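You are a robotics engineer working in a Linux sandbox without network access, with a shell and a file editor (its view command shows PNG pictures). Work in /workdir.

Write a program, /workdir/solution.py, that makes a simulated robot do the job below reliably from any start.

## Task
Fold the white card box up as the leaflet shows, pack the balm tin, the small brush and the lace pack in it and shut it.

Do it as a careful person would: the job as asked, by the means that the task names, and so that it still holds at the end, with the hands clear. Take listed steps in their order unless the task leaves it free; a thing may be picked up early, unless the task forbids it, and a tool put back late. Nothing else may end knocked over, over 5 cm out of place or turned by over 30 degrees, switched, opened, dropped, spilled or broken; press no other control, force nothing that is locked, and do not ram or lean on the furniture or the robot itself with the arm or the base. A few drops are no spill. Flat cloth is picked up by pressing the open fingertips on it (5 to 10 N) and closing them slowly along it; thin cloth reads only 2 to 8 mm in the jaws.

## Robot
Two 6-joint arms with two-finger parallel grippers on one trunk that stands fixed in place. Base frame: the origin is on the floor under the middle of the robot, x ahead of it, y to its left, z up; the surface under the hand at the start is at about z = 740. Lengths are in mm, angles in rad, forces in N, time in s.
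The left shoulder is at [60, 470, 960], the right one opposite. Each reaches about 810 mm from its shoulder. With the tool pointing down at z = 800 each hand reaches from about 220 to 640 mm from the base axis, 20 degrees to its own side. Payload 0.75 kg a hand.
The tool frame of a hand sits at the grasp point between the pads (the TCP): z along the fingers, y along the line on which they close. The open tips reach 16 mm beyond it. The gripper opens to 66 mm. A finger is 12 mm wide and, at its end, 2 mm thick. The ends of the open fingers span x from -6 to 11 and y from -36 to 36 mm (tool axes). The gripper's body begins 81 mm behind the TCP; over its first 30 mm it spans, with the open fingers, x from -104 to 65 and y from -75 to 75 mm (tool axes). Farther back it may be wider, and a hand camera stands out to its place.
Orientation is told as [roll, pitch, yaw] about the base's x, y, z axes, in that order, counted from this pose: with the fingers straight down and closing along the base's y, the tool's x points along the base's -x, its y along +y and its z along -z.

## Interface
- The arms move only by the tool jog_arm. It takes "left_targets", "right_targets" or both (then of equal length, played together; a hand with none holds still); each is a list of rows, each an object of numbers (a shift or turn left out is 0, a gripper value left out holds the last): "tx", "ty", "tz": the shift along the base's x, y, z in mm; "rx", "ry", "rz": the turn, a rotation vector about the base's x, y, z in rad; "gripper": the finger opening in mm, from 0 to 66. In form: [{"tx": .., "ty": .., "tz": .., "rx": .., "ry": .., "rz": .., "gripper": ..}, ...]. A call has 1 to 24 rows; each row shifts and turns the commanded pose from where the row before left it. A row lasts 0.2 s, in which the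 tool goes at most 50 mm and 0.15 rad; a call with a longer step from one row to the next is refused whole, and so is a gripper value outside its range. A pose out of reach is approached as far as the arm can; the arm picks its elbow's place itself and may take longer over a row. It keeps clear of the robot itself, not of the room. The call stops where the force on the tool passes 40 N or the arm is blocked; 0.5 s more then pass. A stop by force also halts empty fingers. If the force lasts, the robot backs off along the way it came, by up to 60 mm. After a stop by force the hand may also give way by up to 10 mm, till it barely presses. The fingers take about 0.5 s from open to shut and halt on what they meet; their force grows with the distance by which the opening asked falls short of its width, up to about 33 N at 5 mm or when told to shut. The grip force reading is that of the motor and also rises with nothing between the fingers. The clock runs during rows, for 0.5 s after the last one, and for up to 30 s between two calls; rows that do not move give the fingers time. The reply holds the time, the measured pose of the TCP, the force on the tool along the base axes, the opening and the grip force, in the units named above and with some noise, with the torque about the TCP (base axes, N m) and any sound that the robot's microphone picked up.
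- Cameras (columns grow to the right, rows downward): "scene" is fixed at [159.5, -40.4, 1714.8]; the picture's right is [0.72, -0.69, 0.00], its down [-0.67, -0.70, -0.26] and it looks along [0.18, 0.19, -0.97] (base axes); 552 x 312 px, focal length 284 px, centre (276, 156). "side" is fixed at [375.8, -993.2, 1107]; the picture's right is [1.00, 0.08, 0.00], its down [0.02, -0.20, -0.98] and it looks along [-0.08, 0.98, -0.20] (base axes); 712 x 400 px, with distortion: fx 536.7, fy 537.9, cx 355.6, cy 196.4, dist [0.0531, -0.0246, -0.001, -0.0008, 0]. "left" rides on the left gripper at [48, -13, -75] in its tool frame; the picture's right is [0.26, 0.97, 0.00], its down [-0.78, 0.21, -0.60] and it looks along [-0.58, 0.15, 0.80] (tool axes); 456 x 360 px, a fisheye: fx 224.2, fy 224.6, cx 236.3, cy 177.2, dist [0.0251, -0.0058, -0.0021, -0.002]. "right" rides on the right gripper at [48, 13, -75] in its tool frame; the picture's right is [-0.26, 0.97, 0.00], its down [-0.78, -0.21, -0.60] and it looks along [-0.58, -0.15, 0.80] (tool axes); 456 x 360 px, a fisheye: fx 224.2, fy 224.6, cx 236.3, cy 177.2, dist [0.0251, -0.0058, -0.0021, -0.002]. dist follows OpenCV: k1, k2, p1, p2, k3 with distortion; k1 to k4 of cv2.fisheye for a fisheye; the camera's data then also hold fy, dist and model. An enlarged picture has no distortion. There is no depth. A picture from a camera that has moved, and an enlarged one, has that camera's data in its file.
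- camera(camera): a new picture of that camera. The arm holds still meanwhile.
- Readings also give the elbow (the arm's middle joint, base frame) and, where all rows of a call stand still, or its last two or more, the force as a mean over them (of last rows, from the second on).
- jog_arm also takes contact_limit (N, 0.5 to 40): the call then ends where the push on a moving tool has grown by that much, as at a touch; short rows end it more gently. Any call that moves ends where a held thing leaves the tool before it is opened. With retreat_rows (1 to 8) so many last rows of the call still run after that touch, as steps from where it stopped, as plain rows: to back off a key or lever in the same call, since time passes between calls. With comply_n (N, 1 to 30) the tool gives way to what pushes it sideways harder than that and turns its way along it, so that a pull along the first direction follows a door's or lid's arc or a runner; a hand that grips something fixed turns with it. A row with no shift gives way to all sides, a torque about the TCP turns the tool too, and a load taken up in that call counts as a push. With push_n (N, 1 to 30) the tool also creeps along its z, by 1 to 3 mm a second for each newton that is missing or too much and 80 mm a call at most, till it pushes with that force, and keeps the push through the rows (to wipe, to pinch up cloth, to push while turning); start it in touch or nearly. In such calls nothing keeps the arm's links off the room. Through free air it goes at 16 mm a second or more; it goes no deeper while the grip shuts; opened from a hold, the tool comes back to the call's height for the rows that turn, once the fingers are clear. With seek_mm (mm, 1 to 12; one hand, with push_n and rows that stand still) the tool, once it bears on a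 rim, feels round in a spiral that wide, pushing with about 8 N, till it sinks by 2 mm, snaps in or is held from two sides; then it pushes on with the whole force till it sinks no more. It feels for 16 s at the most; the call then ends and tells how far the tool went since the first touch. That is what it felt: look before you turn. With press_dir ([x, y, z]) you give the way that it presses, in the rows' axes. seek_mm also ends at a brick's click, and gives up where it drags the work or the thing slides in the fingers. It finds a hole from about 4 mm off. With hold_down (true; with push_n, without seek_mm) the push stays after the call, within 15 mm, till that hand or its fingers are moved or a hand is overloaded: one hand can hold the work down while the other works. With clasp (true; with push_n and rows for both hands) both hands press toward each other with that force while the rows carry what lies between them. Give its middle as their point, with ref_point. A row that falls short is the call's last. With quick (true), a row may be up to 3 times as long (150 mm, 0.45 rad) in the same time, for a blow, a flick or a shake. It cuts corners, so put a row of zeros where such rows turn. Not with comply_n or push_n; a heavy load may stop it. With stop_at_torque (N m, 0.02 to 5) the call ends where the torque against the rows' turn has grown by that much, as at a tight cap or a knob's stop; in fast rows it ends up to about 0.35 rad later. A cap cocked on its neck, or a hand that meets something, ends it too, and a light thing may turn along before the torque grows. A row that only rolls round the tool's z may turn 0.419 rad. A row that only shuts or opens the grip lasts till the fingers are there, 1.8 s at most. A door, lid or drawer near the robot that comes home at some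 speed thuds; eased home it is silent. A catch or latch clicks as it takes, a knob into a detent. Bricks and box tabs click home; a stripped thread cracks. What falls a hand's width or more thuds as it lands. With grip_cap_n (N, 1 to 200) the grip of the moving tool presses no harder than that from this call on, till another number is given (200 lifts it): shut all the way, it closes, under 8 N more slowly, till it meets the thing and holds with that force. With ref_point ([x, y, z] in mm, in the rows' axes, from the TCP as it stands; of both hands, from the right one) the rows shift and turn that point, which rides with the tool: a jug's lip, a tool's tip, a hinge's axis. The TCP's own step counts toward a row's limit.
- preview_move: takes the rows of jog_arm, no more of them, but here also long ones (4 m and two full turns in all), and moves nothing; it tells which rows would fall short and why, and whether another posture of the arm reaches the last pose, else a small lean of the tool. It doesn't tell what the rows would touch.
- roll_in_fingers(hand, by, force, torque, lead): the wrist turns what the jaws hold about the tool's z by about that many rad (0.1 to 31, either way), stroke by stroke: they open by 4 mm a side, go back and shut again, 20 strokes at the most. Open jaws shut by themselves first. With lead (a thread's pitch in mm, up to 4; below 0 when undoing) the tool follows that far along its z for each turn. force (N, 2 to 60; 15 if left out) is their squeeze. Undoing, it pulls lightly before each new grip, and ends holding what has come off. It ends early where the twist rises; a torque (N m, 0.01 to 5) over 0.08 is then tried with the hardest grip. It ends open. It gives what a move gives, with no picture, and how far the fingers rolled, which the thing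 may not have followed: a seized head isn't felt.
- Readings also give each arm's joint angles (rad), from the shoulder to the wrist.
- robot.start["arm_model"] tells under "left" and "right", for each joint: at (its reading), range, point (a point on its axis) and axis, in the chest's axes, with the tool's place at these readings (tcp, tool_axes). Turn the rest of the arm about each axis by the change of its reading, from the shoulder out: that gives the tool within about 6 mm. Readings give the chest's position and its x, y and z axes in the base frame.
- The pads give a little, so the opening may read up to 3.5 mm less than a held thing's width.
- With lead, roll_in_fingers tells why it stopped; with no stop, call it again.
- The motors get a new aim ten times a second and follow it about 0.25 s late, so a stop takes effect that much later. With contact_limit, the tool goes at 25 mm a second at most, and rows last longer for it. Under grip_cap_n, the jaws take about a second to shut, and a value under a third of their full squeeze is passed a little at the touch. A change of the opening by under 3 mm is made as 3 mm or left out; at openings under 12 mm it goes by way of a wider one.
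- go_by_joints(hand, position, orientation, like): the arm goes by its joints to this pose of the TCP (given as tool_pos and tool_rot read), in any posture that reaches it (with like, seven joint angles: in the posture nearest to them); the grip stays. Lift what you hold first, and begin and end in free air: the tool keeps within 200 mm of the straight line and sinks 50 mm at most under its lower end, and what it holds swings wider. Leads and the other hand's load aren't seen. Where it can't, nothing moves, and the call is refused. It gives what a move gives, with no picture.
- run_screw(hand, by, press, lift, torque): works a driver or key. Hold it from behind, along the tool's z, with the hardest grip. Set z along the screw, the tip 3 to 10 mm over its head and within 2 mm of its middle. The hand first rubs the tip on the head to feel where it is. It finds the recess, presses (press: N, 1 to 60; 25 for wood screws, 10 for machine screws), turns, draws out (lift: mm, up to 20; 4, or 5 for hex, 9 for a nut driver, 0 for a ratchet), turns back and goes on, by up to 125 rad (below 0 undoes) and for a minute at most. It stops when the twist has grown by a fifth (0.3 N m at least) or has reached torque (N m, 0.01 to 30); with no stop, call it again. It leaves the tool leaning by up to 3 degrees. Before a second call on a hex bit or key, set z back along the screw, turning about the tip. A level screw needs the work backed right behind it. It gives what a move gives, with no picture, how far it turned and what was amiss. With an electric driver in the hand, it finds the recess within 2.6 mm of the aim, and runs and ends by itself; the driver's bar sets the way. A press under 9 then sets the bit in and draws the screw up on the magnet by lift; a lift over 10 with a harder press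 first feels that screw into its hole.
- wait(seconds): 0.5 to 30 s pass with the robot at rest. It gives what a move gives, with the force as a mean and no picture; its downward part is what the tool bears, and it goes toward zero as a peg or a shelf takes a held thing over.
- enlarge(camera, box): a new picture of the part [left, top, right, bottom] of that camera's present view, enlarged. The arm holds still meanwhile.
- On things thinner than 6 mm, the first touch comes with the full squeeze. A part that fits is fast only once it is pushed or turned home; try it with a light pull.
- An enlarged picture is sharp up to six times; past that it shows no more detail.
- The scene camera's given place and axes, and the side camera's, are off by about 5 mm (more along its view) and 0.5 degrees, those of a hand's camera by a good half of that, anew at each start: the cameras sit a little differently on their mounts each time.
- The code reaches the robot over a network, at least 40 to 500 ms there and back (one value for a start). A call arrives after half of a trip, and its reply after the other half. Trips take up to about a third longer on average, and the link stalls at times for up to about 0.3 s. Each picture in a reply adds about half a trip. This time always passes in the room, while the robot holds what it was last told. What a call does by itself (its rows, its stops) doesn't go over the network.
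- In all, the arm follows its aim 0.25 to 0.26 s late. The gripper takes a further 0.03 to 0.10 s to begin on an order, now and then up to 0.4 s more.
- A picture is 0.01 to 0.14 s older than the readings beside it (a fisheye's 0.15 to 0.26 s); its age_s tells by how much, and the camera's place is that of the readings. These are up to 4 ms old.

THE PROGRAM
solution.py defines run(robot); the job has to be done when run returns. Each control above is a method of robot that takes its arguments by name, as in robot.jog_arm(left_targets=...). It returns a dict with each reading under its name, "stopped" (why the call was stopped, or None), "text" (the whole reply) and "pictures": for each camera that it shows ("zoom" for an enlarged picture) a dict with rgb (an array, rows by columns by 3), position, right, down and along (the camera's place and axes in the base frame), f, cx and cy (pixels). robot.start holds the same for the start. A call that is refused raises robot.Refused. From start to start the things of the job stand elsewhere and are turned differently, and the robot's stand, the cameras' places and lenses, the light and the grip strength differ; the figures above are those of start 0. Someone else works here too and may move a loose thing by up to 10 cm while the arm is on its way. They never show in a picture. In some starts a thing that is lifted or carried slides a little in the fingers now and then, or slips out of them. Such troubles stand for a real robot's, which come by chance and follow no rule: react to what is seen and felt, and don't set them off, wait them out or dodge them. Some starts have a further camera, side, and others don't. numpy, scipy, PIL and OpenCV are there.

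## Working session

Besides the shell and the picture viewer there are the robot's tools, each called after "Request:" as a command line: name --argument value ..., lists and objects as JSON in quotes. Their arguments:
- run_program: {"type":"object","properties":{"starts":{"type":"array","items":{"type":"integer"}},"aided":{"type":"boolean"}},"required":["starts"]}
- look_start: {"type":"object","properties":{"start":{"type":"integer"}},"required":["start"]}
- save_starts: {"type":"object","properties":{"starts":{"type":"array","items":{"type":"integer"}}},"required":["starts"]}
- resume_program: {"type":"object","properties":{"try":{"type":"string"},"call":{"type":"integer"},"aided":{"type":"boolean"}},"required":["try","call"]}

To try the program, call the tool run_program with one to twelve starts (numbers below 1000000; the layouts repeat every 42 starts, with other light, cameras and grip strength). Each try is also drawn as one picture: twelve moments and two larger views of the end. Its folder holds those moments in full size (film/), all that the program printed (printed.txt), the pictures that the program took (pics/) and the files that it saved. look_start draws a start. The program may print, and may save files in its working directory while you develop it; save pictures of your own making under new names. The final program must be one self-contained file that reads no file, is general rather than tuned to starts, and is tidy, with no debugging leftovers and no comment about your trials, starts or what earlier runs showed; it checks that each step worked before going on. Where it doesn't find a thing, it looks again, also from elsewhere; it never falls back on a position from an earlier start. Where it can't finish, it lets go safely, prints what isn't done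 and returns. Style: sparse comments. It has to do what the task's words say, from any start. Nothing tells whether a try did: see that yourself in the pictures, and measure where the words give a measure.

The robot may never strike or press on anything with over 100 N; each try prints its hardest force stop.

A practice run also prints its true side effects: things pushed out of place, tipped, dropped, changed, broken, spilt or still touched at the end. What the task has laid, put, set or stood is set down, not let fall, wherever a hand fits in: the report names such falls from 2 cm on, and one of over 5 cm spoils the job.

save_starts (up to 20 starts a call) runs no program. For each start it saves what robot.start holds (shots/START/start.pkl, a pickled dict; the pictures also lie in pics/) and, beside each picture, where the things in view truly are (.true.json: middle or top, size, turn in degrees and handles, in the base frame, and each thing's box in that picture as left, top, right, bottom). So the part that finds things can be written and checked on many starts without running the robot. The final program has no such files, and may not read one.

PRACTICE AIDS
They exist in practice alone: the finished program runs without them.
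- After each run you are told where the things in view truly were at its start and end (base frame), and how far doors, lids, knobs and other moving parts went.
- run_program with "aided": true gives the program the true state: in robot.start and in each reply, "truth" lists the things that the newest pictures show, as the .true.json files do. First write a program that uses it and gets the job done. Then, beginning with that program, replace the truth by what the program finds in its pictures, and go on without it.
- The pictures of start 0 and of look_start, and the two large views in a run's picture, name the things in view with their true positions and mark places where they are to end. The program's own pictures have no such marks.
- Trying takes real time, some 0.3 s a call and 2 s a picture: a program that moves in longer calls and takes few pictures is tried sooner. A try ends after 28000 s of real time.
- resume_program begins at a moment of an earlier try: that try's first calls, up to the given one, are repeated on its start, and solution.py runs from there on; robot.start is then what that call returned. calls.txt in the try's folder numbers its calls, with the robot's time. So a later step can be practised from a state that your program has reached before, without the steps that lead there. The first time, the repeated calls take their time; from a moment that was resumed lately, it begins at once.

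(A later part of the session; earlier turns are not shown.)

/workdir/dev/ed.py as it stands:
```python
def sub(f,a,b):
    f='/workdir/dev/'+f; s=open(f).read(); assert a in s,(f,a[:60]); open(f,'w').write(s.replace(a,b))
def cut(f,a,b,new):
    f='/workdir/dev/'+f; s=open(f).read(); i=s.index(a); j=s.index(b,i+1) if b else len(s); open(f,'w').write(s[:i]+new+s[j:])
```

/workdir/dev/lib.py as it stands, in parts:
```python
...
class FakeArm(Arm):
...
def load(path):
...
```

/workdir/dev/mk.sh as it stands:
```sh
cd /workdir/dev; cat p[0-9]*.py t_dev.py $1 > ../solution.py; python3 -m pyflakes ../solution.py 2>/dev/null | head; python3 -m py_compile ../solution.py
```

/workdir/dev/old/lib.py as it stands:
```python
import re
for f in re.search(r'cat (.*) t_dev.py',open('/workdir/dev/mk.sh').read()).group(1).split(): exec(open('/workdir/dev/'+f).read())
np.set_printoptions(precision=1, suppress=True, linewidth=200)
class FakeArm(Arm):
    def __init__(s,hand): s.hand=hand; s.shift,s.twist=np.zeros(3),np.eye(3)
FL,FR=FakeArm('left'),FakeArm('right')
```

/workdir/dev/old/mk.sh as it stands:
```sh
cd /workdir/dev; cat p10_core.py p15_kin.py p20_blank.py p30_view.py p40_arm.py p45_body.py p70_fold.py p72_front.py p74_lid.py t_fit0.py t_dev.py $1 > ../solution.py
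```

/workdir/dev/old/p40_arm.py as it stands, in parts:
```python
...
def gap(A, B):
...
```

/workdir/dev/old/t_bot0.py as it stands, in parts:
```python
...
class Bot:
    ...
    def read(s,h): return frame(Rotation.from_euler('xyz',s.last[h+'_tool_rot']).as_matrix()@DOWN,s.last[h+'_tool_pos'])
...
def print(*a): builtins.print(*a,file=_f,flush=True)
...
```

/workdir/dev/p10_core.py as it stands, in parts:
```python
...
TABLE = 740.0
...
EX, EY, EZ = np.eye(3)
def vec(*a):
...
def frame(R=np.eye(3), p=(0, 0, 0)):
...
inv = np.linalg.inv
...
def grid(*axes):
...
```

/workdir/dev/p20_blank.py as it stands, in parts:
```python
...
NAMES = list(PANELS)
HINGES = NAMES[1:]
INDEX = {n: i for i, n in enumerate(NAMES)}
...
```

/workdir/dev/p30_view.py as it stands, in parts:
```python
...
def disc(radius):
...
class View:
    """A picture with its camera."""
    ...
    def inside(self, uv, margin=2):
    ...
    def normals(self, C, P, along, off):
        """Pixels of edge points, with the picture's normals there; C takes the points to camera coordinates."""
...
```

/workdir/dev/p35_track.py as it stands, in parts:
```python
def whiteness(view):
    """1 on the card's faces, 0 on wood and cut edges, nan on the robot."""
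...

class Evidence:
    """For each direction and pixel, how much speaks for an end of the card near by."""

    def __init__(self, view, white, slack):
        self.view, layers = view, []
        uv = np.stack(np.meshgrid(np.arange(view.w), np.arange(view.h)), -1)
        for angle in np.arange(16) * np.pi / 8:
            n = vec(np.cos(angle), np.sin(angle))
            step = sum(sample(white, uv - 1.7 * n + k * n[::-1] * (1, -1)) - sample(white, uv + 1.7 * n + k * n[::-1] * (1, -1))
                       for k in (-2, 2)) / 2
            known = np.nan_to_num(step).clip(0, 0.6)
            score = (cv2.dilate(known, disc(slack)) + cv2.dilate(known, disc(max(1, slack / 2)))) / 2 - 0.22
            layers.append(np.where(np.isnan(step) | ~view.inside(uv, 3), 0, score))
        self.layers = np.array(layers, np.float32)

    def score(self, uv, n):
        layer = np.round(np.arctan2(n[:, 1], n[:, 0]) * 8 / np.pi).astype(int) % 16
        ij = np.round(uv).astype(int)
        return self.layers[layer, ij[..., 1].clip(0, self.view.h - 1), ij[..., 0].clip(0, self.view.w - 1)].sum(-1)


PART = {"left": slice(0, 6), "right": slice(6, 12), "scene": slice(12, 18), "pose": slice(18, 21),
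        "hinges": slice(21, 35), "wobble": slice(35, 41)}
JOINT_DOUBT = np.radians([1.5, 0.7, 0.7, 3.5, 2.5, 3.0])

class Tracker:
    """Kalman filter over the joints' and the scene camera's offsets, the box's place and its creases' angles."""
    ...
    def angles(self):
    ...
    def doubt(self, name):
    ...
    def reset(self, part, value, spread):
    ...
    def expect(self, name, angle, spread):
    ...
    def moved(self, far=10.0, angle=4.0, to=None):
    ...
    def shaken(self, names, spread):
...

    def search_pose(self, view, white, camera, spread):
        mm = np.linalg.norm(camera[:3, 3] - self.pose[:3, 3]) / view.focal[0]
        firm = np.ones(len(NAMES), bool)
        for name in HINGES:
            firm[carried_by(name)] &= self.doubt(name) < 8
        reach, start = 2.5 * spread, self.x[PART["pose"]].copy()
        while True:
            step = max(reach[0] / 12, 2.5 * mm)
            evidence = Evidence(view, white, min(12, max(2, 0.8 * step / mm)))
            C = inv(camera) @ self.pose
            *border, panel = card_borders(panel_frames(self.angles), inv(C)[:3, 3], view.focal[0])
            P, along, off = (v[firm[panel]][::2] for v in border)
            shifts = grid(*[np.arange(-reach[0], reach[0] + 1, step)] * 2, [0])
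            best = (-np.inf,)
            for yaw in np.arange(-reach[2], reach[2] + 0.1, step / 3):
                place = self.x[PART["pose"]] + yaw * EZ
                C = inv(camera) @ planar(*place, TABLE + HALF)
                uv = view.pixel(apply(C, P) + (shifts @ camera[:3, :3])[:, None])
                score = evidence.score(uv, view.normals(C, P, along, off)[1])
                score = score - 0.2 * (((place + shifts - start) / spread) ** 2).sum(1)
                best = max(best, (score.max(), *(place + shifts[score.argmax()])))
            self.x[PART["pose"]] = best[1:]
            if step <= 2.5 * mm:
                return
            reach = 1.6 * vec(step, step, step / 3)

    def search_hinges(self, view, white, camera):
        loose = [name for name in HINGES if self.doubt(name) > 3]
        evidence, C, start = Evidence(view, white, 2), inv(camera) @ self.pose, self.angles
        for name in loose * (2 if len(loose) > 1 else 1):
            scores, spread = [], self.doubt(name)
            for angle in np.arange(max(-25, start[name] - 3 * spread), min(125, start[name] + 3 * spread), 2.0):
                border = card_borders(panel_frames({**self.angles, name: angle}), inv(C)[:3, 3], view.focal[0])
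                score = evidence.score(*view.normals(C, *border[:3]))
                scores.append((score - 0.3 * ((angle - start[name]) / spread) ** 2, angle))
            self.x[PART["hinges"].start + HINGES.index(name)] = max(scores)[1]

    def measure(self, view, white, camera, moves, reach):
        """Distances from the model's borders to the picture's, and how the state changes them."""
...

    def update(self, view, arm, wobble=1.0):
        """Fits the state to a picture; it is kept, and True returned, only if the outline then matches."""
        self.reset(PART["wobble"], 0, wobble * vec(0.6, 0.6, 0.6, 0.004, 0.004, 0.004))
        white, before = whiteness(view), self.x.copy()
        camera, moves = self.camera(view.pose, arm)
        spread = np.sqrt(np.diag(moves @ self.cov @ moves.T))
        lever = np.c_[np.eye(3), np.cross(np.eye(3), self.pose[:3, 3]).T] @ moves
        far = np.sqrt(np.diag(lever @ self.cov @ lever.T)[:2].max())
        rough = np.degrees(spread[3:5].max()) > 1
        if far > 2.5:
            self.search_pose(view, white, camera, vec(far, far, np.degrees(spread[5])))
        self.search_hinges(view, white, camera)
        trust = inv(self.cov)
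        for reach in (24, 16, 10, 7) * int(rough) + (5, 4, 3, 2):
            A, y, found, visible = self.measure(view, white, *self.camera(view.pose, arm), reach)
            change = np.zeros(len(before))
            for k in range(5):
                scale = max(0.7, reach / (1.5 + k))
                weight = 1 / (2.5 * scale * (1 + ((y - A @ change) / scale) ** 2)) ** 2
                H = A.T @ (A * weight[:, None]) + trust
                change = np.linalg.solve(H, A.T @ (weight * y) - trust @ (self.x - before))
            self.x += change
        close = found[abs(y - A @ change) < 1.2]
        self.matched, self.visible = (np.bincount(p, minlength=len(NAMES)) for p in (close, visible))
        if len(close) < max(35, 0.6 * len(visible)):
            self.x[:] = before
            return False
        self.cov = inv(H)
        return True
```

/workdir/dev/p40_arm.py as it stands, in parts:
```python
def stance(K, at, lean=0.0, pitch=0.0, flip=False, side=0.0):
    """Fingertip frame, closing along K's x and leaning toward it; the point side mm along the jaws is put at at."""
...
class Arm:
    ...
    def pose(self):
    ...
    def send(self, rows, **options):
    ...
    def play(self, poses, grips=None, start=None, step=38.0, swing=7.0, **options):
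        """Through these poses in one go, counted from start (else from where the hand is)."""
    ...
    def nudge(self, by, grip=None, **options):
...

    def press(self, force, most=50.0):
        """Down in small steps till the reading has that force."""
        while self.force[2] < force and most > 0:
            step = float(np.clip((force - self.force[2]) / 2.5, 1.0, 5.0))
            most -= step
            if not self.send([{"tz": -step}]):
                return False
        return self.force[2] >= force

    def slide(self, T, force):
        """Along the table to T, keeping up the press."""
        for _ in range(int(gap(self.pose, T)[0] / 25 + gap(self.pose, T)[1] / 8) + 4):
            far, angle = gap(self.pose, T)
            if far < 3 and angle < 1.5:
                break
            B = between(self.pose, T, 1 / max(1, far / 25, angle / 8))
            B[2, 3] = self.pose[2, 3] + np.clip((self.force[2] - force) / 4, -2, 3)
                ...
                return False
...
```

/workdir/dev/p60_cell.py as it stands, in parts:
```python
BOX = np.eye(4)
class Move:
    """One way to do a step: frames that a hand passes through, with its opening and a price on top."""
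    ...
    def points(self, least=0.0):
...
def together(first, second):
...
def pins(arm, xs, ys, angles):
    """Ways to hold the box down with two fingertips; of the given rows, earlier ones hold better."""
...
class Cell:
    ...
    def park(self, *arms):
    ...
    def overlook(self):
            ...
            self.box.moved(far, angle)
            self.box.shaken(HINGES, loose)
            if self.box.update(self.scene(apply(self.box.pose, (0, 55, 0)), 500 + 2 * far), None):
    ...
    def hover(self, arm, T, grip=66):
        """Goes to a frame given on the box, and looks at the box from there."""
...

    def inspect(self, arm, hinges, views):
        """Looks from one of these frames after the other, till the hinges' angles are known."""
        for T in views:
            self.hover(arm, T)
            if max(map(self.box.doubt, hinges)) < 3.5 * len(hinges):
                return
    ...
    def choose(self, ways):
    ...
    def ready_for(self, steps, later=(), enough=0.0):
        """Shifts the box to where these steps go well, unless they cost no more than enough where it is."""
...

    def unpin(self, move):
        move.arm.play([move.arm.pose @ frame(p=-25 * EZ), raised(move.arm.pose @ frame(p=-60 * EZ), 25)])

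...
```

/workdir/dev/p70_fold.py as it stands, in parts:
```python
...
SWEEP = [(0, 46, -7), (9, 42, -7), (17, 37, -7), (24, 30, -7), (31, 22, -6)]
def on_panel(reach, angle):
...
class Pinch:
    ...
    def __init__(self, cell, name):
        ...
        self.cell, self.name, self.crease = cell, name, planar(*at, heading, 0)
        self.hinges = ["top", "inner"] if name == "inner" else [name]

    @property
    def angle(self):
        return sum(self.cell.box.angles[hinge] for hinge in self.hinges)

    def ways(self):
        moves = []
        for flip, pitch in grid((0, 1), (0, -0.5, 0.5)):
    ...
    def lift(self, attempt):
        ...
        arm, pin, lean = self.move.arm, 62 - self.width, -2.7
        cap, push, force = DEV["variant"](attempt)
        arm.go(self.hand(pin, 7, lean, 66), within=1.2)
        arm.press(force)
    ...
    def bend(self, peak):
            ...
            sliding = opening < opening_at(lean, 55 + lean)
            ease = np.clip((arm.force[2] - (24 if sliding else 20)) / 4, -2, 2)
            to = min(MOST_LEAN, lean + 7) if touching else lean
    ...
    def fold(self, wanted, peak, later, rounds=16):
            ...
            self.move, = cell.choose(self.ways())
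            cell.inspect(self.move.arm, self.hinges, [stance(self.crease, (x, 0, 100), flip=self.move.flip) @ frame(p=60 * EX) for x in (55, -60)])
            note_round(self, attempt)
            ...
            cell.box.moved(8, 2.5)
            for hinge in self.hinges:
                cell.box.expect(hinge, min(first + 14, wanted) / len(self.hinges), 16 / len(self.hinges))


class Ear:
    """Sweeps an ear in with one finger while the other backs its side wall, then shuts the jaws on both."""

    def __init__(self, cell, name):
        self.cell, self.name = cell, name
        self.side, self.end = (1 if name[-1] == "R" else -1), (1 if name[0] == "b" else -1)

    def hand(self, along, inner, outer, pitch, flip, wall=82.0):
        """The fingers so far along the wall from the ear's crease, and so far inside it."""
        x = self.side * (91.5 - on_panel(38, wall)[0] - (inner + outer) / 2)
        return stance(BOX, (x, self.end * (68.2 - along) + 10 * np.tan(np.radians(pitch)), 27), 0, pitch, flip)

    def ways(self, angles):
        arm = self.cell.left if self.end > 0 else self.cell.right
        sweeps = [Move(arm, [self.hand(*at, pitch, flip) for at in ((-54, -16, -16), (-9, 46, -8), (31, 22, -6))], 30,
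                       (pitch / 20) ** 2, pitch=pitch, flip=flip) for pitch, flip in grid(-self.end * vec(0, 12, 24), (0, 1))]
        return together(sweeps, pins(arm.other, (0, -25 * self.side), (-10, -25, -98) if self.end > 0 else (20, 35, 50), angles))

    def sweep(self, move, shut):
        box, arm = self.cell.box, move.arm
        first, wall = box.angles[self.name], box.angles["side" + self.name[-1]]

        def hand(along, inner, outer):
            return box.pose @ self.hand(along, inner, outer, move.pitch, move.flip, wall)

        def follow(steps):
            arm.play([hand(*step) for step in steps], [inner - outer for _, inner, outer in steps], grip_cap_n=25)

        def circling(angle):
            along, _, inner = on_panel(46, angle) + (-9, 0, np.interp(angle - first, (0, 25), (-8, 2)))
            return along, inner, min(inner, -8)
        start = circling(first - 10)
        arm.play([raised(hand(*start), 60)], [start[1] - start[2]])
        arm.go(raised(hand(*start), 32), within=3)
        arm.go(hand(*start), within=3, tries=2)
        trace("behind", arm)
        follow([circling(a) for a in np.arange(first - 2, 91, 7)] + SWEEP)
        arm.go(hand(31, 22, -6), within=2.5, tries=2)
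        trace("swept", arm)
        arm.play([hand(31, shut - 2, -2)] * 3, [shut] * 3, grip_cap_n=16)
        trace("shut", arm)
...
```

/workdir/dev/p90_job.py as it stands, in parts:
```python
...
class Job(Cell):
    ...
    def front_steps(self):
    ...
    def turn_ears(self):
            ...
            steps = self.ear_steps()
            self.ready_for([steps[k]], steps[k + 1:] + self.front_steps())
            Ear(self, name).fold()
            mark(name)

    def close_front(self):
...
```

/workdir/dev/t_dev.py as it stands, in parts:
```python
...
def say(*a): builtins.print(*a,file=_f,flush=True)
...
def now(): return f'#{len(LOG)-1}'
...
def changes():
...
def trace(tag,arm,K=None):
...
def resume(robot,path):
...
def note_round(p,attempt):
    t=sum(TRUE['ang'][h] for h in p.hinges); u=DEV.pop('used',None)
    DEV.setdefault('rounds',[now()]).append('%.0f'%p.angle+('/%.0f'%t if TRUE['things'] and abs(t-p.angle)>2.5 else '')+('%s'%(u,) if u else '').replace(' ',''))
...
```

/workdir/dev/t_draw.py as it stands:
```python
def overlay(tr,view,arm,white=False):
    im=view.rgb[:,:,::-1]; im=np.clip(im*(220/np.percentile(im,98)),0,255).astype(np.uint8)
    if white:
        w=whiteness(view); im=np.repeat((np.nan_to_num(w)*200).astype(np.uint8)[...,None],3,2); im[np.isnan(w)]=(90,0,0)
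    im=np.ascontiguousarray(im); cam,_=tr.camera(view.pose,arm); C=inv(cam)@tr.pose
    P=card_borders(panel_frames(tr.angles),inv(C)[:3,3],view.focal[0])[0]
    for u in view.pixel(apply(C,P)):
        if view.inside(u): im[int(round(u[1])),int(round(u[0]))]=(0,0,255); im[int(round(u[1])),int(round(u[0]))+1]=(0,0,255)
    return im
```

```bash
cd /workdir/dev; cat > /tmp/e.py <<'E'
exec(open('/workdir/dev/ed.py').read())
sub('p35_track.py','''    def update(self, view, arm, wobble=1.0):
        """Fits the state to a picture; it is kept, and True returned, only if the outline then matches."""
        self.reset(PART["wobble"], 0, wobble * vec(0.6, 0.6, 0.6, 0.004, 0.004, 0.004))
        white, before = whiteness(view), self.x.copy()
''','''    def fit(self, view, white, arm):
        """The state and its covariance fitted to a picture, with each panel's matched and visible border points."""
        before = self.x.copy()
''')
cut('p35_track.py','''        close = found[abs(y - A @ change) < 1.2]''',None,'''        fitted, self.x[:] = self.x.copy(), before
        return fitted, inv(H), *(np.bincount(p, minlength=len(NAMES)) for p in (found[abs(y - A @ change) < 1.2], visible))

    def update(self, view, arm):
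        """Takes in a picture, unless the outline doesn't match it. Panels that alone don't match are sought afresh."""
        self.reset(PART["wobble"], 0, vec(0.6, 0.6, 0.6, 0.004, 0.004, 0.004))
        white, before = whiteness(view), (self.x.copy(), self.cov.copy())
        best = _, _, matched, visible = self.fit(view, white, arm)
        astray = [n for n in HINGES if matched[INDEX[n]] < 0.45 * visible[INDEX[n]] - 3]
        if 0 < len(astray) < 5:
            for name in astray:
                self.expect(name, self.angles[name], 12 if name[:3] in ("sid", "top", "fro") else 35)
            again = self.fit(view, white, arm)
            if again[2].sum() > matched.sum() + 6 and (again[3] - again[2]).sum() < (visible - matched).sum() - 6:
                best = again
        self.matched, self.visible = best[2:]
        good = self.matched.sum() >= max(35, 0.6 * self.visible.sum())
        self.x[:], self.cov = best[:2] if good else before
        return good


''')
E
python3 /tmp/e.py
cat > d10.py <<'E'
exec(open('lib.py').read())
for run in sys.argv[1:]:
    L=pickle.load(open(glob.glob('/workdir/runs/'+run)[0]+'/log.pkl','rb')); n=0; t0=time.time()
    for i,(nm,r) in enumerate(L):
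        if 'fit' not in r or i<40: continue
        (x,cov),after,a=r['fit']; T=r['true']['ang']; tr=Tracker(); tr.x[:]=after; old=tr.angles
        tr.x[:]=x; tr.cov=cov.copy(); arm=None
        for h in HINGES:
            if 'ear' in h and abs(tr.angles[h]-84)<.01: tr.expect(h,55,30); tr.moved(8,3)
        if a: arm=FakeArm(a[0],tr.x[PART[a[0]]]); arm.joints,arm.lens,arm.mount=a[1:]
        ok=tr.update(View(list(r['pictures'].values())[0]),arm); new=tr.angles; n+=1
        d=[f"{h} {old[h]:.0f}>{new[h]:.0f}/{T[h]:.0f}?{tr.doubt(h):.0f}" for h in HINGES if abs(old[h]-new[h])>4]
        if d: print(run,i,a[0][0] if a else 's',ok,f'{tr.matched.sum()}/{tr.visible.sum()}',*d)
    print(n,'looks',time.time()-t0)
E
(python3 d10.py 048_start12 > /tmp/a.txt &  python3 d10.py 048_start6 048_start0 > /tmp/b.txt; wait); cat /tmp/a.txt /tmp/b.txt | cut -c1-130 | head -120
```

```text
Still running in the background as job /tmp/bash_jobs.1000/be9d9dedbb59 (pid 7565).
```

```bash
cat /tmp/a.txt /tmp/b.txt | cut -c1-130 | head -70; top -bn1 | head -12
```

```text
048_start12 559 l True 163/176 sideL 82>78/80?2
048_start12 800 l True 265/327 flap -0>14/1?3
048_start12 820 l True 278/328 wingL 104>94/94?2
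048_start12 871 l True 192/210 wingL 104>94/94?1
048_start12 882 l True 171/196 wingL 104>94/94?1
048_start12 888 l True 183/206 wingL 104>93/94?1
048_start12 903 l True 181/203 wingL 104>94/94?1
048_start12 929 l True 181/198 wingL 104>93/94?1
048_start12 950 l True 168/196 flap 39>34/35?3 wingL 104>93/94?1
048_start12 956 l True 157/196 wingL 104>95/94?1
048_start12 977 l True 186/208 wingL 104>94/94?1
048_start12 988 l True 60/65 sideR 81>74/80?5
048_start12 991 l True 180/189 wingL 104>93/94?1
048_start12 1008 l True 154/164 wingL 104>92/94?2
048_start12 1011 l True 212/233 wingL 104>93/94?1
048_start12 1027 l True 197/208 wingL 104>93/94?2
048_start12 1052 l True 205/222 wingL 104>94/94?2
048_start12 1074 l True 207/224 wingL 104>93/94?2
048_start12 1092 l True 162/173 wingL 104>95/94?1
048_start12 1116 r True 144/159 sideL 81>86/82?2
048_start12 1122 l True 117/136 wingL 104>94/94?2
048_start12 1132 r True 182/223 wingL 104>94/94?2
048_start12 1147 r True 304/387 fearL 84>2/2?1 wingL 104>95/94?2
048_start12 1164 r True 178/265 fearL 84>56/2?2 wingL 104>96/94?2
048_start12 1169 s True 388/510 fearL 101>3/2?1
048_start12 1172 r True 258/346 wingL 104>93/94?2
048_start12 1182 s True 394/510 fearL 101>3/2?1
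048_start12 1185 r True 143/203 inner 13>-6/22?3 sideL 81>92/82?1 fearL 101>92/2?1
048_start12 1188 s True 390/456 fearL 101>3/2?1
048_start12 1191 r True 120/195 inner 13>8/22?14 fearL 101>92/2?1
048_start12 1194 s True 387/456 fearL 101>3/2?1
048_start12 1197 r True 117/195 inner 13>-5/22?3 sideL 81>92/82?1
048_start12 1200 s True 391/457 fearL 101>3/2?1
048_start12 1216 l True 119/182 wingL 104>94/94?1
048_start12 1221 s True 381/451 fearL 101>3/2?1
048_start12 1224 l True 118/181 wingL 104>94/94?1
048_start12 1227 s True 388/453 fearL 101>3/2?1
048_start12 1230 l True 123/181 wingL 104>94/94?1
048_start12 1233 s True 392/457 fearL 101>3/2?1
048_start12 1236 l True 119/179 wingL 104>94/94?1
048_start12 1239 s True 388/454 fearL 101>3/2?1
048_start12 1268 l False 15/199 bearL 84>55/1?30
048_start12 1271 l False 110/191 bearL 84>55/1?30
048_start12 1276 s True 393/512 fearL 101>3/2?1 bearL 84>1/1?1 wingL 104>94/94?1
048_start12 1277 s True 358/468 bearL 84>1/1?2
048_start12 1280 l True 114/178 bearL 84>3/1?1
048_start12 1283 s True 387/463 fearL 103>2/2?1 bearL 84>2/1?1
048_start12 1286 l True 118/176 bearL 84>3/1?1
048_start12 1289 s True 387/464 fearL 103>2/2?1 bearL 84>2/1?1
048_start12 1315 l True 122/181 bearL 84>2/1?1
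048_start12 1320 s True 384/463 fearL 103>2/2?1 bearL 84>2/1?1
048_start12 1323 l True 119/175 bearL 84>2/1?1
048_start12 1326 s True 385/464 fearL 103>3/2?1 bearL 84>2/1?1
048_start12 1329 l True 130/175 bearL 84>2/1?1
048_start12 1332 s True 377/463 fearL 103>2/2?1 bearL 84>2/1?1
048_start12 1335 l True 136/173 bearL 84>2/1?1
048_start12 1362 l True 115/180 bearL 84>2/1?1
048_start12 1367 s True 372/464 fearL 103>2/2?1 bearL 84>2/1?1
048_start12 1370 l True 111/179 bearL 84>2/1?1
048_start12 1373 s True 376/464 fearL 103>3/2?1 bearL 84>2/1?1
048_start12 1376 l True 112/178 bearL 84>2/1?1
048_start12 1379 s True 371/464 fearL 103>3/2?1 bearL 84>2/1?1
048_start12 1382 l True 127/177 bearL 84>2/1?1
048_start12 1385 s True 372/464 fearL 103>2/2?1 bearL 84>2/1?1
048_start12 1414 l True 123/177 bearL 84>3/1?1
048_start12 1419 s True 372/463 fearL 103>3/2?1 bearL 84>2/1?1
048_start12 1422 l True 127/178 sideR 77>72/78?3 bearL 84>2/1?1
048_start12 1425 s True 371/463 fearL 103>2/2?1 bearL 84>2/1?1
048_start12 1428 l True 120/179 bearL 84>3/1?1
048_start12 1431 s True 371/464 fearL 103>2/2?1 bearL 84>2/1?1
top - 07:17:23 up  7:16,  0 users,  load average: 3.31, 3.14, 1.91
Tasks: 83 total, 2 running, 81 sleep, 0 d-sleep, 0 stopped, 0 zombie
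%Cpu(s): 48.8 us,  2.4 sy,  0.0 ni, 48.8 id,  0.0 wa,  0.0 hi,  0.0 si,  0.0 st 
MiB Mem :   3984.7 total,   3126.9 free,    607.9 used,    484.6 buff/cache     
MiB Swap:      0.0 total,      0.0 free,      0.0 used.   3376.9 avail Mem 

  PID USER      PR  NI    VIRT    RES    SHR S  %CPU  %MEM     TIME+ COMMAND
 7572 agent     20   0  790824 321428  55604 R  98.9   7.9   9:40.73 python3.13
    1 root      10 -10   66872  13956  10052 S   0.0   0.3   1:25.95 process_a+
    2 root      20   0       0      0      0 S   0.0   0.0   0:00.00 kthreadd
    3 root      20   0       0      0      0 S   0.0   0.0   0:00.00 pool_work+
    4 root       0 -20       0      0      0 I   0.0   0.0   0:00.00 kworker/R+
```

```bash
kill -- -$(cat /tmp/bash_jobs.1000/be9d9dedbb59/pid); tail -1 /tmp/a.txt; cat /tmp/b.txt | cut -c1-130 | head -40; cd /workdir/dev; cat > d11.py <<'E'
exec(open('lib.py').read())
import cProfile,pstats
L=pickle.load(open('/workdir/runs/048_start12/log.pkl','rb'))
def go():
  for i in [i for i,(nm,r) in enumerate(L) if 'fit' in r and 500<i<1150][::3]:
    r=L[i][1]; (x,cov),after,a=r['fit']; tr=Tracker(); tr.x[:]=x; tr.cov=cov.copy(); arm=None
    if a: arm=FakeArm(a[0],tr.x[PART[a[0]]]); arm.joints,arm.lens,arm.mount=a[1:]
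    tr.update(View(list(r['pictures'].values())[0]),arm)
cProfile.run('go()','/tmp/prof'); pstats.Stats('/tmp/prof').sort_stats('cumtime').print_stats(16)
E
python3 d11.py | cut -c1-150 | tail -24
```

```text
180 looks 576.033310174942
048_start6 247 l True 251/261 fearL -0>-8/-7?1
048_start6 567 l True 281/317 bearL 0>-6/-7?1
048_start6 577 l True 261/299 bearL 0>-7/-7?1
048_start6 580 l True 295/350 bearL 0>-7/-7?1
048_start6 595 l True 286/315 bearL 0>-7/-7?1
048_start6 597 l True 278/311 fearL -0>-5/-7?2 bearL 0>-6/-7?1
048_start6 608 l True 275/317 fearL -0>-5/-7?2 bearL 0>-6/-7?1
048_start6 611 l True 318/350 bearL 0>-7/-7?1
048_start6 626 l True 287/319 bearL 0>-7/-7?1
048_start6 656 l True 302/334 bearL 0>-7/-7?1
048_start6 658 l True 299/329 fearL -0>-5/-7?2 bearL 0>-6/-7?1
048_start6 677 l True 301/332 fearL -0>-5/-7?2 bearL 0>-7/-7?1
048_start6 699 l True 291/350 fearL -0>-5/-7?2 bearL 0>-7/-7?1
048_start6 713 l True 298/329 fearL -0>-9/-7?1
048_start6 727 l True 296/330 fearL -0>-10/-7?1
048_start6 729 l True 276/323 fearL -0>-9/-7?1
048_start6 746 l True 284/323 fearL -0>-9/-7?1
048_start6 784 l True 276/321 flap -0>-13/1?6 fearL -0>-9/-7?1
048_start6 801 l True 273/325 flap -0>7/1?7 fearL -0>-10/-7?1
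048_start6 803 l True 271/310 flap -0>-14/1?6 fearL -0>-9/-7?1
048_start6 842 l True 296/327 fearL -0>-9/-7?1
048_start6 863 l True 296/328 fearL -0>-9/-7?1
048_start6 887 l True 292/326 fearL -0>-9/-7?1
048_start6 914 l True 288/326 fearL -0>-9/-7?1
048_start6 942 l True 287/327 fearL -0>-9/-7?1
048_start6 1161 l True 127/139 bearL 0>-6/-7?1
048_start6 1188 r False 74/127 fearR 84>55/0?30
048_start6 1193 s True 342/400 fearR 93>1/0?1 fearL -0>7/-7?2
048_start6 1199 s True 367/480 fearL -0>94/-7?1 bearL 0>-7/-7?1
048_start6 1202 r True 134/179 fearR 93>0/0?1
048_start6 1208 r True 118/177 fearR 94>7/0?1
048_start6 1269 r True 144/147 fearR 94>1/0?1
048_start6 1305 s True 398/487 fearR 93>1/0?1
048_start6 1308 r True 115/191 front -0>-4/0?2 inner 14>20/26?11 sideR 81>86/81?2
048_start6 1311 s True 401/492 fearR 93>1/0?1
048_start6 1314 r True 115/188 front -0>-6/0?1 inner 14>23/26?10 sideR 81>86/81?2
048_start6 1317 s True 403/496 fearR 93>1/0?1
048_start6 1391 s True 385/473 fearR 93>1/1?1
048_start6 1509 s True 273/409 sideR 89>66/66?1
111 looks 268.1094796657562
         3225313 function calls (3218957 primitive calls) in 42.304 seconds

   Ordered by: cumulative time
   List reduced from 254 to 16 due to restriction <16>

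   ncalls  tottime  percall  cumtime  percall filename:lineno(function)
        1    0.000    0.000   42.304   42.304 {built-in method builtins.exec}
        1    0.000    0.000   42.304   42.304 <string>:1(<module>)
        1    0.002    0.002   42.304   42.304 /workdir/dev/d11.py:4(go)
       18    0.002    0.000   42.202    2.345 /workdir/dev/p35_track.py:176(update)
       26    0.097    0.004   42.051    1.617 /workdir/dev/p35_track.py:152(fit)
       26    0.107    0.004   25.855    0.994 /workdir/dev/p35_track.py:118(search_hinges)
       52    0.668    0.013   25.041    0.482 /workdir/dev/p35_track.py:16(__init__)
      936    0.185    0.000   15.336    0.016 {built-in method builtins.sum}
     2496   10.013    0.004   15.044    0.006 /workdir/dev/p35_track.py:21(<genexpr>)
       20    0.324    0.016   14.841    0.742 /workdir/dev/p35_track.py:92(search_pose)
     3061    0.096    0.000   10.613    0.003 /workdir/dev/p20_blank.py:143(card_borders)
      936    2.409    0.003    7.799    0.008 /workdir/dev/p30_view.py:36(inside)
    12244    2.789    0.000    7.544    0.001 /workdir/dev/p20_blank.py:100(first_hit)
     3061    0.582    0.000    5.791    0.002 /workdir/dev/p20_blank.py:117(cut_borders)
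    60709    5.315    0.000    5.315    0.000 {method 'reduce' of 'numpy.ufunc' objects}
     3640    0.072    0.000    5.076    0.001 /workdir/dev/p30_view.py:1(sample)

bash: kill: (-7565) - No such process
```

```bash
cd /workdir/dev; cat > /tmp/e.py <<'E'
exec(open('/workdir/dev/ed.py').read())
cut('p35_track.py','class Evidence:','PART = {','''class Evidence:
    """For each direction and pixel, how much speaks for an end of the card near by."""

    def __init__(self, view):
        self.view, self.white, self.layers, steps = view, whiteness(view), {}, []
        for angle in np.arange(8) * np.pi / 8:
            n, t = 1.7 * vec(np.cos(angle), np.sin(angle)), 2 * vec(np.sin(angle), -np.cos(angle))
            a, b, c, d = (cv2.warpAffine(self.white, np.c_[np.eye(2), by], (view.w, view.h), borderMode=cv2.BORDER_REPLICATE)
                          for by in (n + t, n - t, t - n, -t - n))
            steps.append((a + b - c - d) / 2)
        steps = np.array(steps + [-step for step in steps])
        self.known = ~np.isnan(steps) & view.inside(np.stack(np.meshgrid(np.arange(view.w), np.arange(view.h)), -1), 3)
        self.steps = np.nan_to_num(steps).clip(0, 0.6)

    def score(self, uv, n, slack=2):
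        if slack not in self.layers:
            self.layers[slack] = self.known * np.array(
                [(cv2.dilate(step, disc(slack)) + cv2.dilate(step, disc(slack // 2))) / 2 - 0.22 for step in self.steps])
        layer = np.round(np.arctan2(n[:, 1], n[:, 0]) * 8 / np.pi).astype(int) % 16
        ij = np.round(uv).astype(int)
        return self.layers[slack][layer, ij[..., 1].clip(0, self.view.h - 1), ij[..., 0].clip(0, self.view.w - 1)].sum(-1)


''')
f='p35_track.py'
sub(f,'''    def search_pose(self, view, white, camera, spread):
''','''    def search_pose(self, evidence, camera, spread):
        view = evidence.view
''')
sub(f,'''            evidence = Evidence(view, white, min(12, max(2, 0.8 * step / mm)))
''','')
sub(f,'view.normals(C, P, along, off)[1])','view.normals(C, P, along, off)[1], int(np.clip(0.8 * step / mm, 2, 12)))')
sub(f,'def search_hinges(self, view, white, camera):','def search_hinges(self, evidence, camera):')
sub(f,'evidence, C, start = Evidence(view, white, 2), inv','view, C, start = evidence.view, inv')
sub(f,'np.arange(max(-25, start[name] - 3 * spread), min(125, start[name] + 3 * spread), 2.0)','np.arange(max(-15, start[name] - 3 * spread), min(115, start[name] + 3 * spread), 2.5)')
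sub(f,'''            self.x[PART["hinges"].start + HINGES.index(name)] = max(scores)[1]''','''            self.x[PART["hinges"].start + HINGES.index(name)] = max(scores, default=(0, start[name]))[1]''')
sub(f,'def fit(self, view, white, arm):','def fit(self, evidence, arm):')
sub(f,'''        before = self.x.copy()
''','''        view, before = evidence.view, self.x.copy()
''')
sub(f,'self.search_pose(view, white, camera,','self.search_pose(evidence, camera,')
sub(f,'self.search_hinges(view, white, camera)','self.search_hinges(evidence, camera)')
sub(f,'self.measure(view, white, *self','self.measure(view, evidence.white, *self')
sub(f,'white, before = whiteness(view), (self','evidence, before = Evidence(view), (self')
sub(f,'self.fit(view, white, arm)','self.fit(evidence, arm)')
cut('p40_arm.py','    def press(self','    def slide(','''    def press(self, force, most=50.0):
        """Down in small steps till the reading has that force."""
        while self.force[2] < force and most > 0:
            step = float(np.clip((force + 1 - self.force[2]) / (4 if self.force[2] < 7 else 6), 0.7, 4.0))
            most -= step
            if not self.send([{"tz": -step}]):
                return False
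        if self.force[2] > force + 7:
            self.send([{"tz": float(self.force[2] - force - 3) / 6}])
        return most > 0

''')
sub('p70_fold.py','(24 if sliding else 20)) / 4, -2, 2)','(24 if sliding else 20)) / 5, -2, 2)')
sub('p70_fold.py','''        cap, push, force = DEV["variant"](attempt)
''','''        cap, push, force = 20, (6, 12)[attempt % 2], 21
''')
cut('p70_fold.py','class Ear:',None,'''class Ear:
    """Starts an ear with the flat of a finger; then sweeps it in while the other finger backs the side wall."""

    def __init__(self, cell, name):
        self.cell, self.name, self.wall = cell, name, "side" + name[-1]
        self.side, self.end = (1 if name[-1] == "R" else -1), (1 if name[0] == "b" else -1)

    def local(self, pitch, flip, along, inner, outer, z=27.0, wall=82.0):
        """The fingers so far along the wall from the ear's crease, and so far inside it."""
        x = self.side * (91.5 - on_panel(38, wall)[0] - (inner + outer) / 2)
        return stance(BOX, (x, self.end * (68.2 - along) + 10 * np.tan(np.radians(pitch)), z), 0, pitch, flip)

    def hand(self, along, inner, outer, z=27.0):
        box = self.cell.box
        return box.pose @ self.local(self.move.pitch, self.move.flip, along, inner, outer, z, box.angles[self.wall])

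    def follow(self, steps):
        self.move.arm.play([self.hand(*step) for step in steps], [step[1] - step[2] for step in steps], grip_cap_n=25)

    def ways(self, angles):
        arm = self.cell.left if self.end > 0 else self.cell.right
        sweeps = [Move(arm, [self.local(pitch, flip, *at) for at in ((-46, 26, -14), (-10, 72, 42), (31, 22, -6))], 30,
                       (pitch / 20) ** 2, pitch=pitch, flip=flip) for pitch, flip in grid(-self.end * vec(0, 12, 24), (0, 1))]
        return together(sweeps, pins(arm.other, (0, -25 * self.side), (-10, -25, -98) if self.end > 0 else (20, 35, 50), angles))

    def lower(self, along, inner, outer, z=27.0):
        arm = self.move.arm
        arm.play([self.hand(along, inner, outer, 85)], [inner - outer])
        arm.go(self.hand(along, inner, outer, 58), within=3)
        arm.go(self.hand(along, inner, outer, z), within=2, tries=3)

    def start(self, first):
        """A low push keeps the wall from leaning in, which would jam the ear on the panel under it."""
        def pushing(angle):
            along, _, outer = on_panel(46, angle) + on_panel(8, angle - 90) * EX
            return along, outer + np.interp(angle, (0, 40), (42, 28)), outer, 18
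        self.lower(*pushing(first - 19))
        for angles in ((first, first + 10, first + 20), (40, 50, 60), (70, 80, 90)):
            self.follow([pushing(angle) for angle in angles])
            trace("started", self.move.arm)
        self.follow([pushing(angle) for angle in (70, 50, 30)])
        self.move.arm.nudge(55 * EZ)

    def sweep(self, first, shut):
        def circling(angle):
            along, _, inner = on_panel(46, angle) + (-9, 0, np.interp(angle - first, (0, 25), (-8, 2)))
            return along, inner, min(inner, -8)
        arm = self.move.arm
        self.lower(*circling(first - 12))
        self.follow([circling(angle) for angle in np.arange(first - 2, 91, 7)])
        self.follow(SWEEP)
        arm.go(self.hand(*SWEEP[-1]), within=2.5, tries=2)
        trace("swept", arm)
        arm.play([self.hand(31, shut - 2, -2)] * 3, [shut] * 3, grip_cap_n=16)
        trace("shut", arm)
        self.follow(SWEEP[::-1] + [(-12, 44, -8)])
        arm.nudge(50 * EZ)

    def fold(self, wanted, later, rounds=7):
        cell, box, shut, pin = self.cell, self.cell.box, 15.0, None
        for attempt in range(rounds + 1):
            if pin is None:
                cell.ready_for([self.ways(box.angles)], later, 3 * attempt)
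                self.move, pin = cell.choose(self.ways(box.angles))
                cell.park(self.move.arm)
                cell.pin(pin)
                pinned = box.pose
            cell.hover(self.move.arm, self.local(self.move.pitch, self.move.flip, 0, 20, -8, 102) @ frame(p=40 * EX))
            first = box.angles[self.name]
            say(now(), "ear", self.name, attempt, "est %.0f true %.0f" % (first, TRUE["ang"][self.name]), self.move.pitch, self.move.flip, changes())
            if first >= wanted or attempt == rounds:
                break
            if not cell.holding(pin) or gap(pinned, box.pose)[0] > 20:
                cell.unpin(pin)
                pin = None
            elif first < 28:
                self.start(first)
            else:
                self.sweep(first, shut)
                shut = max(6, shut - 3)
            box.moved(6, 2.5)
            box.expect(self.name, 55, 30)
            box.shaken([self.wall], 4)
        if pin is not None:
            cell.unpin(pin)
''')
sub('p60_cell.py','''    def unpin(self, move):
''','''    def holding(self, move):
        """Whether the hand still stands on the box; if so, its press is made good."""
        return gap(move.arm.pose, self.box.pose @ move.poses[0])[0] < 20 and move.arm.press(18, 12)

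    def unpin(self, move):
        if move.arm.pose[2, 3] > TABLE + 50:
            return
''')
sub('p90_job.py','''            self.ready_for([steps[k]], steps[k + 1:] + self.front_steps())
            Ear(self, name).fold()
''','''            if self.box.angles[name] < 86:
                Ear(self, name).fold(86, steps[k + 1:] + self.front_steps())
''')
E
python3 /tmp/e.py; python3 d11.py | cut -c1-150 | tail -24 | head -14
cat > e3.py <<'E'
@guarded
def run(robot):
    j=resume(robot,'048_start12/mark_fearR.pkl'); DEV['cam']='scene'; DEV['show']=('started','shut')
    j.turn_ears()
E
sh mk.sh e3.py
```

```text
         2560897 function calls (2554541 primitive calls) in 15.145 seconds

   Ordered by: cumulative time
   List reduced from 258 to 16 due to restriction <16>

   ncalls  tottime  percall  cumtime  percall filename:lineno(function)
        1    0.000    0.000   15.145   15.145 {built-in method builtins.exec}
        1    0.000    0.000   15.145   15.145 <string>:1(<module>)
        1    0.028    0.028   15.145   15.145 /workdir/dev/d11.py:4(go)
       18    0.002    0.000   15.020    0.834 /workdir/dev/p35_track.py:178(update)
       26    0.040    0.002   13.738    0.528 /workdir/dev/p35_track.py:154(fit)
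       26    0.070    0.003   10.108    0.389 /workdir/dev/p35_track.py:120(search_hinges)
     2363    0.073    0.000    8.172    0.003 /workdir/dev/p20_blank.py:143(card_borders)
     9452    2.206    0.000    5.806    0.001 /workdir/dev/p20_blank.py:100(first_hit)
```

Request:
resume_program --try "048_start12" --call 1117 --aided true

```text
start 12: the program ran to its end; ended at 1599 s after 155 calls; force stops 11, the hardest at 50 N; side effects: none; picture: runs/049_start12/film.png
truly, at the start (base frame, mm): white card box middle [392.0, 300.0, 741.0], turned -7.0 degrees; balm tin middle [303.0, -1.0, 750.0], turned -113.0 degrees; white card box inside top [392.0, 302.0, 743.0], turned -7.0 degrees; small brush middle [383.0, -189.0, 750.0], turned -138.0 degrees; lace pack middle [504.0, -46.0, 749.0], turned 39.0 degrees; white card box back wall middle [404.0, 395.0, 741.0], turned to -0.0 degrees (shut 90.0, open 0.0); white card box left side middle [277.0, 313.0, 741.0], turned to 0.0 degrees (shut 90.0, open 0.0); white card box left back ear middle [288.0, 409.0, 741.0], turned to 0.0 degrees (shut 90.0, open 0.0); white card box front wall middle [381.0, 204.0, 741.0], turned to -0.0 degrees (shut 90.0, open 0.0); white card box right side middle [508.0, 286.0, 741.0], turned to 0.0 degrees (shut 90.0, open 0.0); white card box right back ear middle [519.0, 381.0, 741.0], turned to 0.0 degrees (shut 90.0, open 0.0); white card box wall top middle [378.0, 177.0, 741.0], turned to -0.0 degrees (shut 90.0, open 0.0); white card box lid middle [414.0, 486.0, 741.0], turned to 0.0 degrees (shut 90.0, open 0.0); white card box left front ear middle [266.0, 217.0, 741.0], turned to -0.0 degrees (shut 90.0, open 0.0); white card box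 inner wall middle [374.0, 149.0, 741.0], turned to 0.0 degrees (shut 90.0, open 0.0); white card box right front ear middle [496.0, 189.0, 741.0], turned to -0.0 degrees (shut 90.0, open 0.0)
truly, at the end (base frame, mm): white card box middle [363.0, 60.0, 742.0], turned -9.0 degrees; balm tin middle [480.0, -207.0, 750.0], turned -15.0 degrees; white card box inside top [363.0, 61.0, 743.0], turned -9.0 degrees; small brush middle [355.0, -221.0, 750.0], turned 0.0 degrees; lace pack middle [552.0, -115.0, 749.0], turned 58.0 degrees; white card box inner wall middle [340.0, -88.0, 752.0], turned to 24.8 degrees (shut 90.0, open 0.0); white card box left front ear middle [285.0, 3.0, 772.0], turned to 90.5 degrees (shut 90.0, open 0.0); white card box wall top middle [344.0, -63.0, 742.0], turned to 0.9 degrees (shut 90.0, open 0.0); white card box front wall middle [348.0, -35.0, 742.0], turned to -0.0 degrees (shut 90.0, open 0.0); white card box right back ear middle [442.0, 118.0, 771.0], turned to 87.4 degrees (shut 90.0, open 0.0); white card box right side middle [458.0, 45.0, 766.0], turned to 78.6 degrees (shut 90.0, open 0.0); white card box right front ear middle [419.0, -18.0, 771.0], turned to 90.4 degrees (shut 90.0, open 0.0); white card box left side middle [267.0, 75.0, 766.0], turned to 77.2 degrees (shut 90.0, open 0.0); white card box back wall middle [378.0, 155.0, 741.0], turned to 0.0 degrees (shut 90.0, open 0.0); white card box right lid wing middle [478.0, 234.0, 760.0], turned to 91.4 degrees (shut 90.0, open 0.0); white card box left back ear middle [304.0, 138.0, 771.0], turned to 90.1 degrees (shut 90.0, open 0.0)
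truly, parts that move: white card box back wall turns from 90 (shut) to 0 (open) degrees: -0 at the start, -1.3 to 0.2 on the way, 0 at the end; white card box left side turns from 90 (shut) to 0 (open) degrees: 0 at the start, 0 to 141 on the way, 77.2 at the end; white card box left back ear turns from 90 (shut) to 0 (open) degrees: 0 at the start, -13.4 to 167.3 on the way, 90.1 at the end; white card box front wall turns from 90 (shut) to 0 (open) degrees: -0 at the start, -0.2 to 4.4 on the way, -0 at the end; white card box right side turns from 90 (shut) to 0 (open) degrees: 0 at the start, 0 to 138 on the way, 78.6 at the end; white card box right back ear turns from 90 (shut) to 0 (open) degrees: 0 at the start, -8.7 to 168.2 on the way, 87.4 at the end; white card box wall top turns from 90 (shut) to 0 (open) degrees: -0 at the start, -0.2 to 8.4 on the way, 0.9 at the end; white card box lid turns from 90 (shut) to 0 (open) degrees: 0 at the start, -0.4 to 0.3 on the way, 0.1 at the end
```

```bash
cd /workdir/dev; cut -c1-150 ../runs/049_start12/out.txt
```

```text
MARK fearR 1117
#5 look l ok 119/142 err 6 3 0 top 12/1?4
#18 look r ok 165/218 err 4 9 0 top 12/1?3 inner 15/25?4
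#18 ear fearL 0 est -0 true -0 12.0 1.0 inner=25 flap=57 sideR=78 fearR=91 wingR=92 sideL=82 wingL=94 | 363 52 741 -9 0
#25 started [ -69.5 -110.1   18.3] w35.3 g0 Fz2 | sideL=84 fearL=9 | 364 52 741 -9 0
#27 started [-44.1 -96.   18. ] w28.7 g1 Fz2 | sideL=92 fearL=62 | 364 52 741 -9 0
#29 started [-33.9 -75.2  18.1] w28.3 g0 Fz3 | fearL=106 | 364 51 741 -9 0
#33 look r ok 192/276 err 4 9 1 top 12/1?3 inner 5/25?5
#33 ear fearL 1 est 51 true 51 12.0 1.0 sideL=82 fearL=51 | 364 51 741 -9 0
#43 shut [-93.2 -36.5  23.8] w14.3 g0 Fz-3 | sideL=76 fearL=169 | 365 51 741 -9 0
#47 look r ok 273/311 err 7 5 1 top 12/1?3 inner 12/25?4
#47 ear fearL 2 est 90 true 91 12.0 1.0 fearL=91 | 365 51 741 -9 0
MARK fearL 1165
#54 look r BAD 19/209 err 11 0 1 top 12/1?3 inner 12/25?4
#54 look r ok 124/186 err 6 7 0 top 12/1?3 inner -6/25?4
#68 ear bearL 0 est 0 true -0 -0.0 1.0  | 364 61 742 -9 0
#76 started [-72.2 115.5  16.7] w35.0 g0 Fz2 | sideL=83 bearL=6 | 364 61 741 -9 0
#78 started [-45.5 101.3  16.8] w28.0 g1 Fz2 | sideL=92 bearL=56 | 364 62 742 -9 1
#80 started [-37.3  76.2  17.5] w28.0 g0 Fz2 | bearL=112 | 364 62 742 -9 0
#85 ear bearL 1 est 49 true 49 -0.0 1.0 sideL=79 bearL=49 | 365 62 741 -9 0
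#96 shut [-92.8  38.   25.6] w15.0 g0 Fz-0 | sideL=77 bearL=167 | 365 62 741 -9 0
#101 ear bearL 2 est 90 true 90 -0.0 1.0 bearL=90 | 365 62 741 -9 0
MARK bearL 1219
#106 look r ok 142/211 err 8 9 0 top 12/1?3 sideL 64/77?3
#121 look l BAD 138/235 err 7 6 0 top 12/1?3 sideL 64/77?3
#121 ear bearR 0 est -0 true -1 -0.0 1.0  | 364 62 742 -9 0
#129 started [ 65.1 119.9   3.5] w35.3 g1 Fz-4 | sideR=85 bearR=12 | 364 62 742 -9 0
#131 started [46.8 99.5 16.7] w28.3 g0 Fz-5 | front=4 sideR=89 bearR=60 | 364 62 746 -9 4
#133 started [40.8 80.8 21.4] w28.3 g0 Fz-3 | bearR=98 | 364 62 747 -9 4
#138 look l ok 225/266 err 8 4 1 top 12/1?3
#138 ear bearR 1 est 49 true 49 -0.0 1.0 front=0 sideR=79 bearR=49 | 364 63 742 -9 1
#149 shut [94.3 35.  27.1] w13.3 g0 Fz0 | bearR=168 | 365 63 742 -9 0
#154 ear bearR 2 est 87 true 87 -0.0 1.0 bearR=87 | 365 63 742 -9 0
MARK bearR 1272
```

```bash
cd /workdir/dev; head -3 ../runs/049_start12/calls.txt | cut -c1-150; tail -2 ../runs/049_start12/calls.txt | cut -c1-150; cat > /tmp/e.py <<'E'
exec(open('/workdir/dev/ed.py').read())
sub('p35_track.py','max(-15, start[name] - 3 * spread)','max(-15 if "ear" in name else -1, start[name] - 3 * spread)')
sub('p35_track.py','''astray = [n for n in HINGES if matched''','''astray = [n for n in HINGES if n != "top" and matched''')
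sub('p35_track.py','''("sid", "top", "fro")''','''("sid", "fro")''')
f='p70_fold.py'
cut(f,'''        self.hinges = ["top", "inner"]''','''    def ways(self):''','''
    @property
    def angle(self):
        return self.cell.box.angles[self.name]

''')
sub(f,'cell.inspect(self.move.arm, self.hinges,','cell.inspect(self.move.arm, self.name,')
sub(f,'''            for hinge in self.hinges:
                cell.box.expect(hinge, min(first + 14, wanted) / len(self.hinges), 16 / len(self.hinges))''','''            cell.box.expect(self.name, min(first + 14, wanted), 16)''')
sub('p60_cell.py','''    def inspect(self, arm, hinges, views):
        """Looks from one of these frames after the other, till the hinges' angles are known."""''','''    def inspect(self, arm, hinge, views):
        """Looks from one of these frames after the other, till the hinge's angle is known."""''')
sub('p60_cell.py','if max(map(self.box.doubt, hinges)) < 3.5 * len(hinges):','if self.box.doubt(hinge) < 3.5:')
sub('p60_cell.py','self.box.shaken(HINGES, loose)','self.box.shaken([name for name in HINGES if name != "top"], loose)')
sub('t_dev.py',"t=sum(TRUE['ang'][h] for h in p.hinges)","t=TRUE['ang'][p.name]")
E
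python3 /tmp/e.py
cat > e3.py <<'E'
@guarded
def run(robot):
    j=resume(robot,'049_start12/mark_bearR.pkl'); DEV['cam']='scene'; DEV['show']=('under','raised','over','squeezed','ridge')
    j.box.expect('top',0,0.3); j.box.expect('inner',22,10); say(j.box.angles)
    j.close_front()
E
sh mk.sh e3.py
```

```text
1 0.1 s camera
2 0.3 s camera
3 2.4 s jog_arm
1271 1596.9 s camera
1272 1599.3 s jog_arm
```

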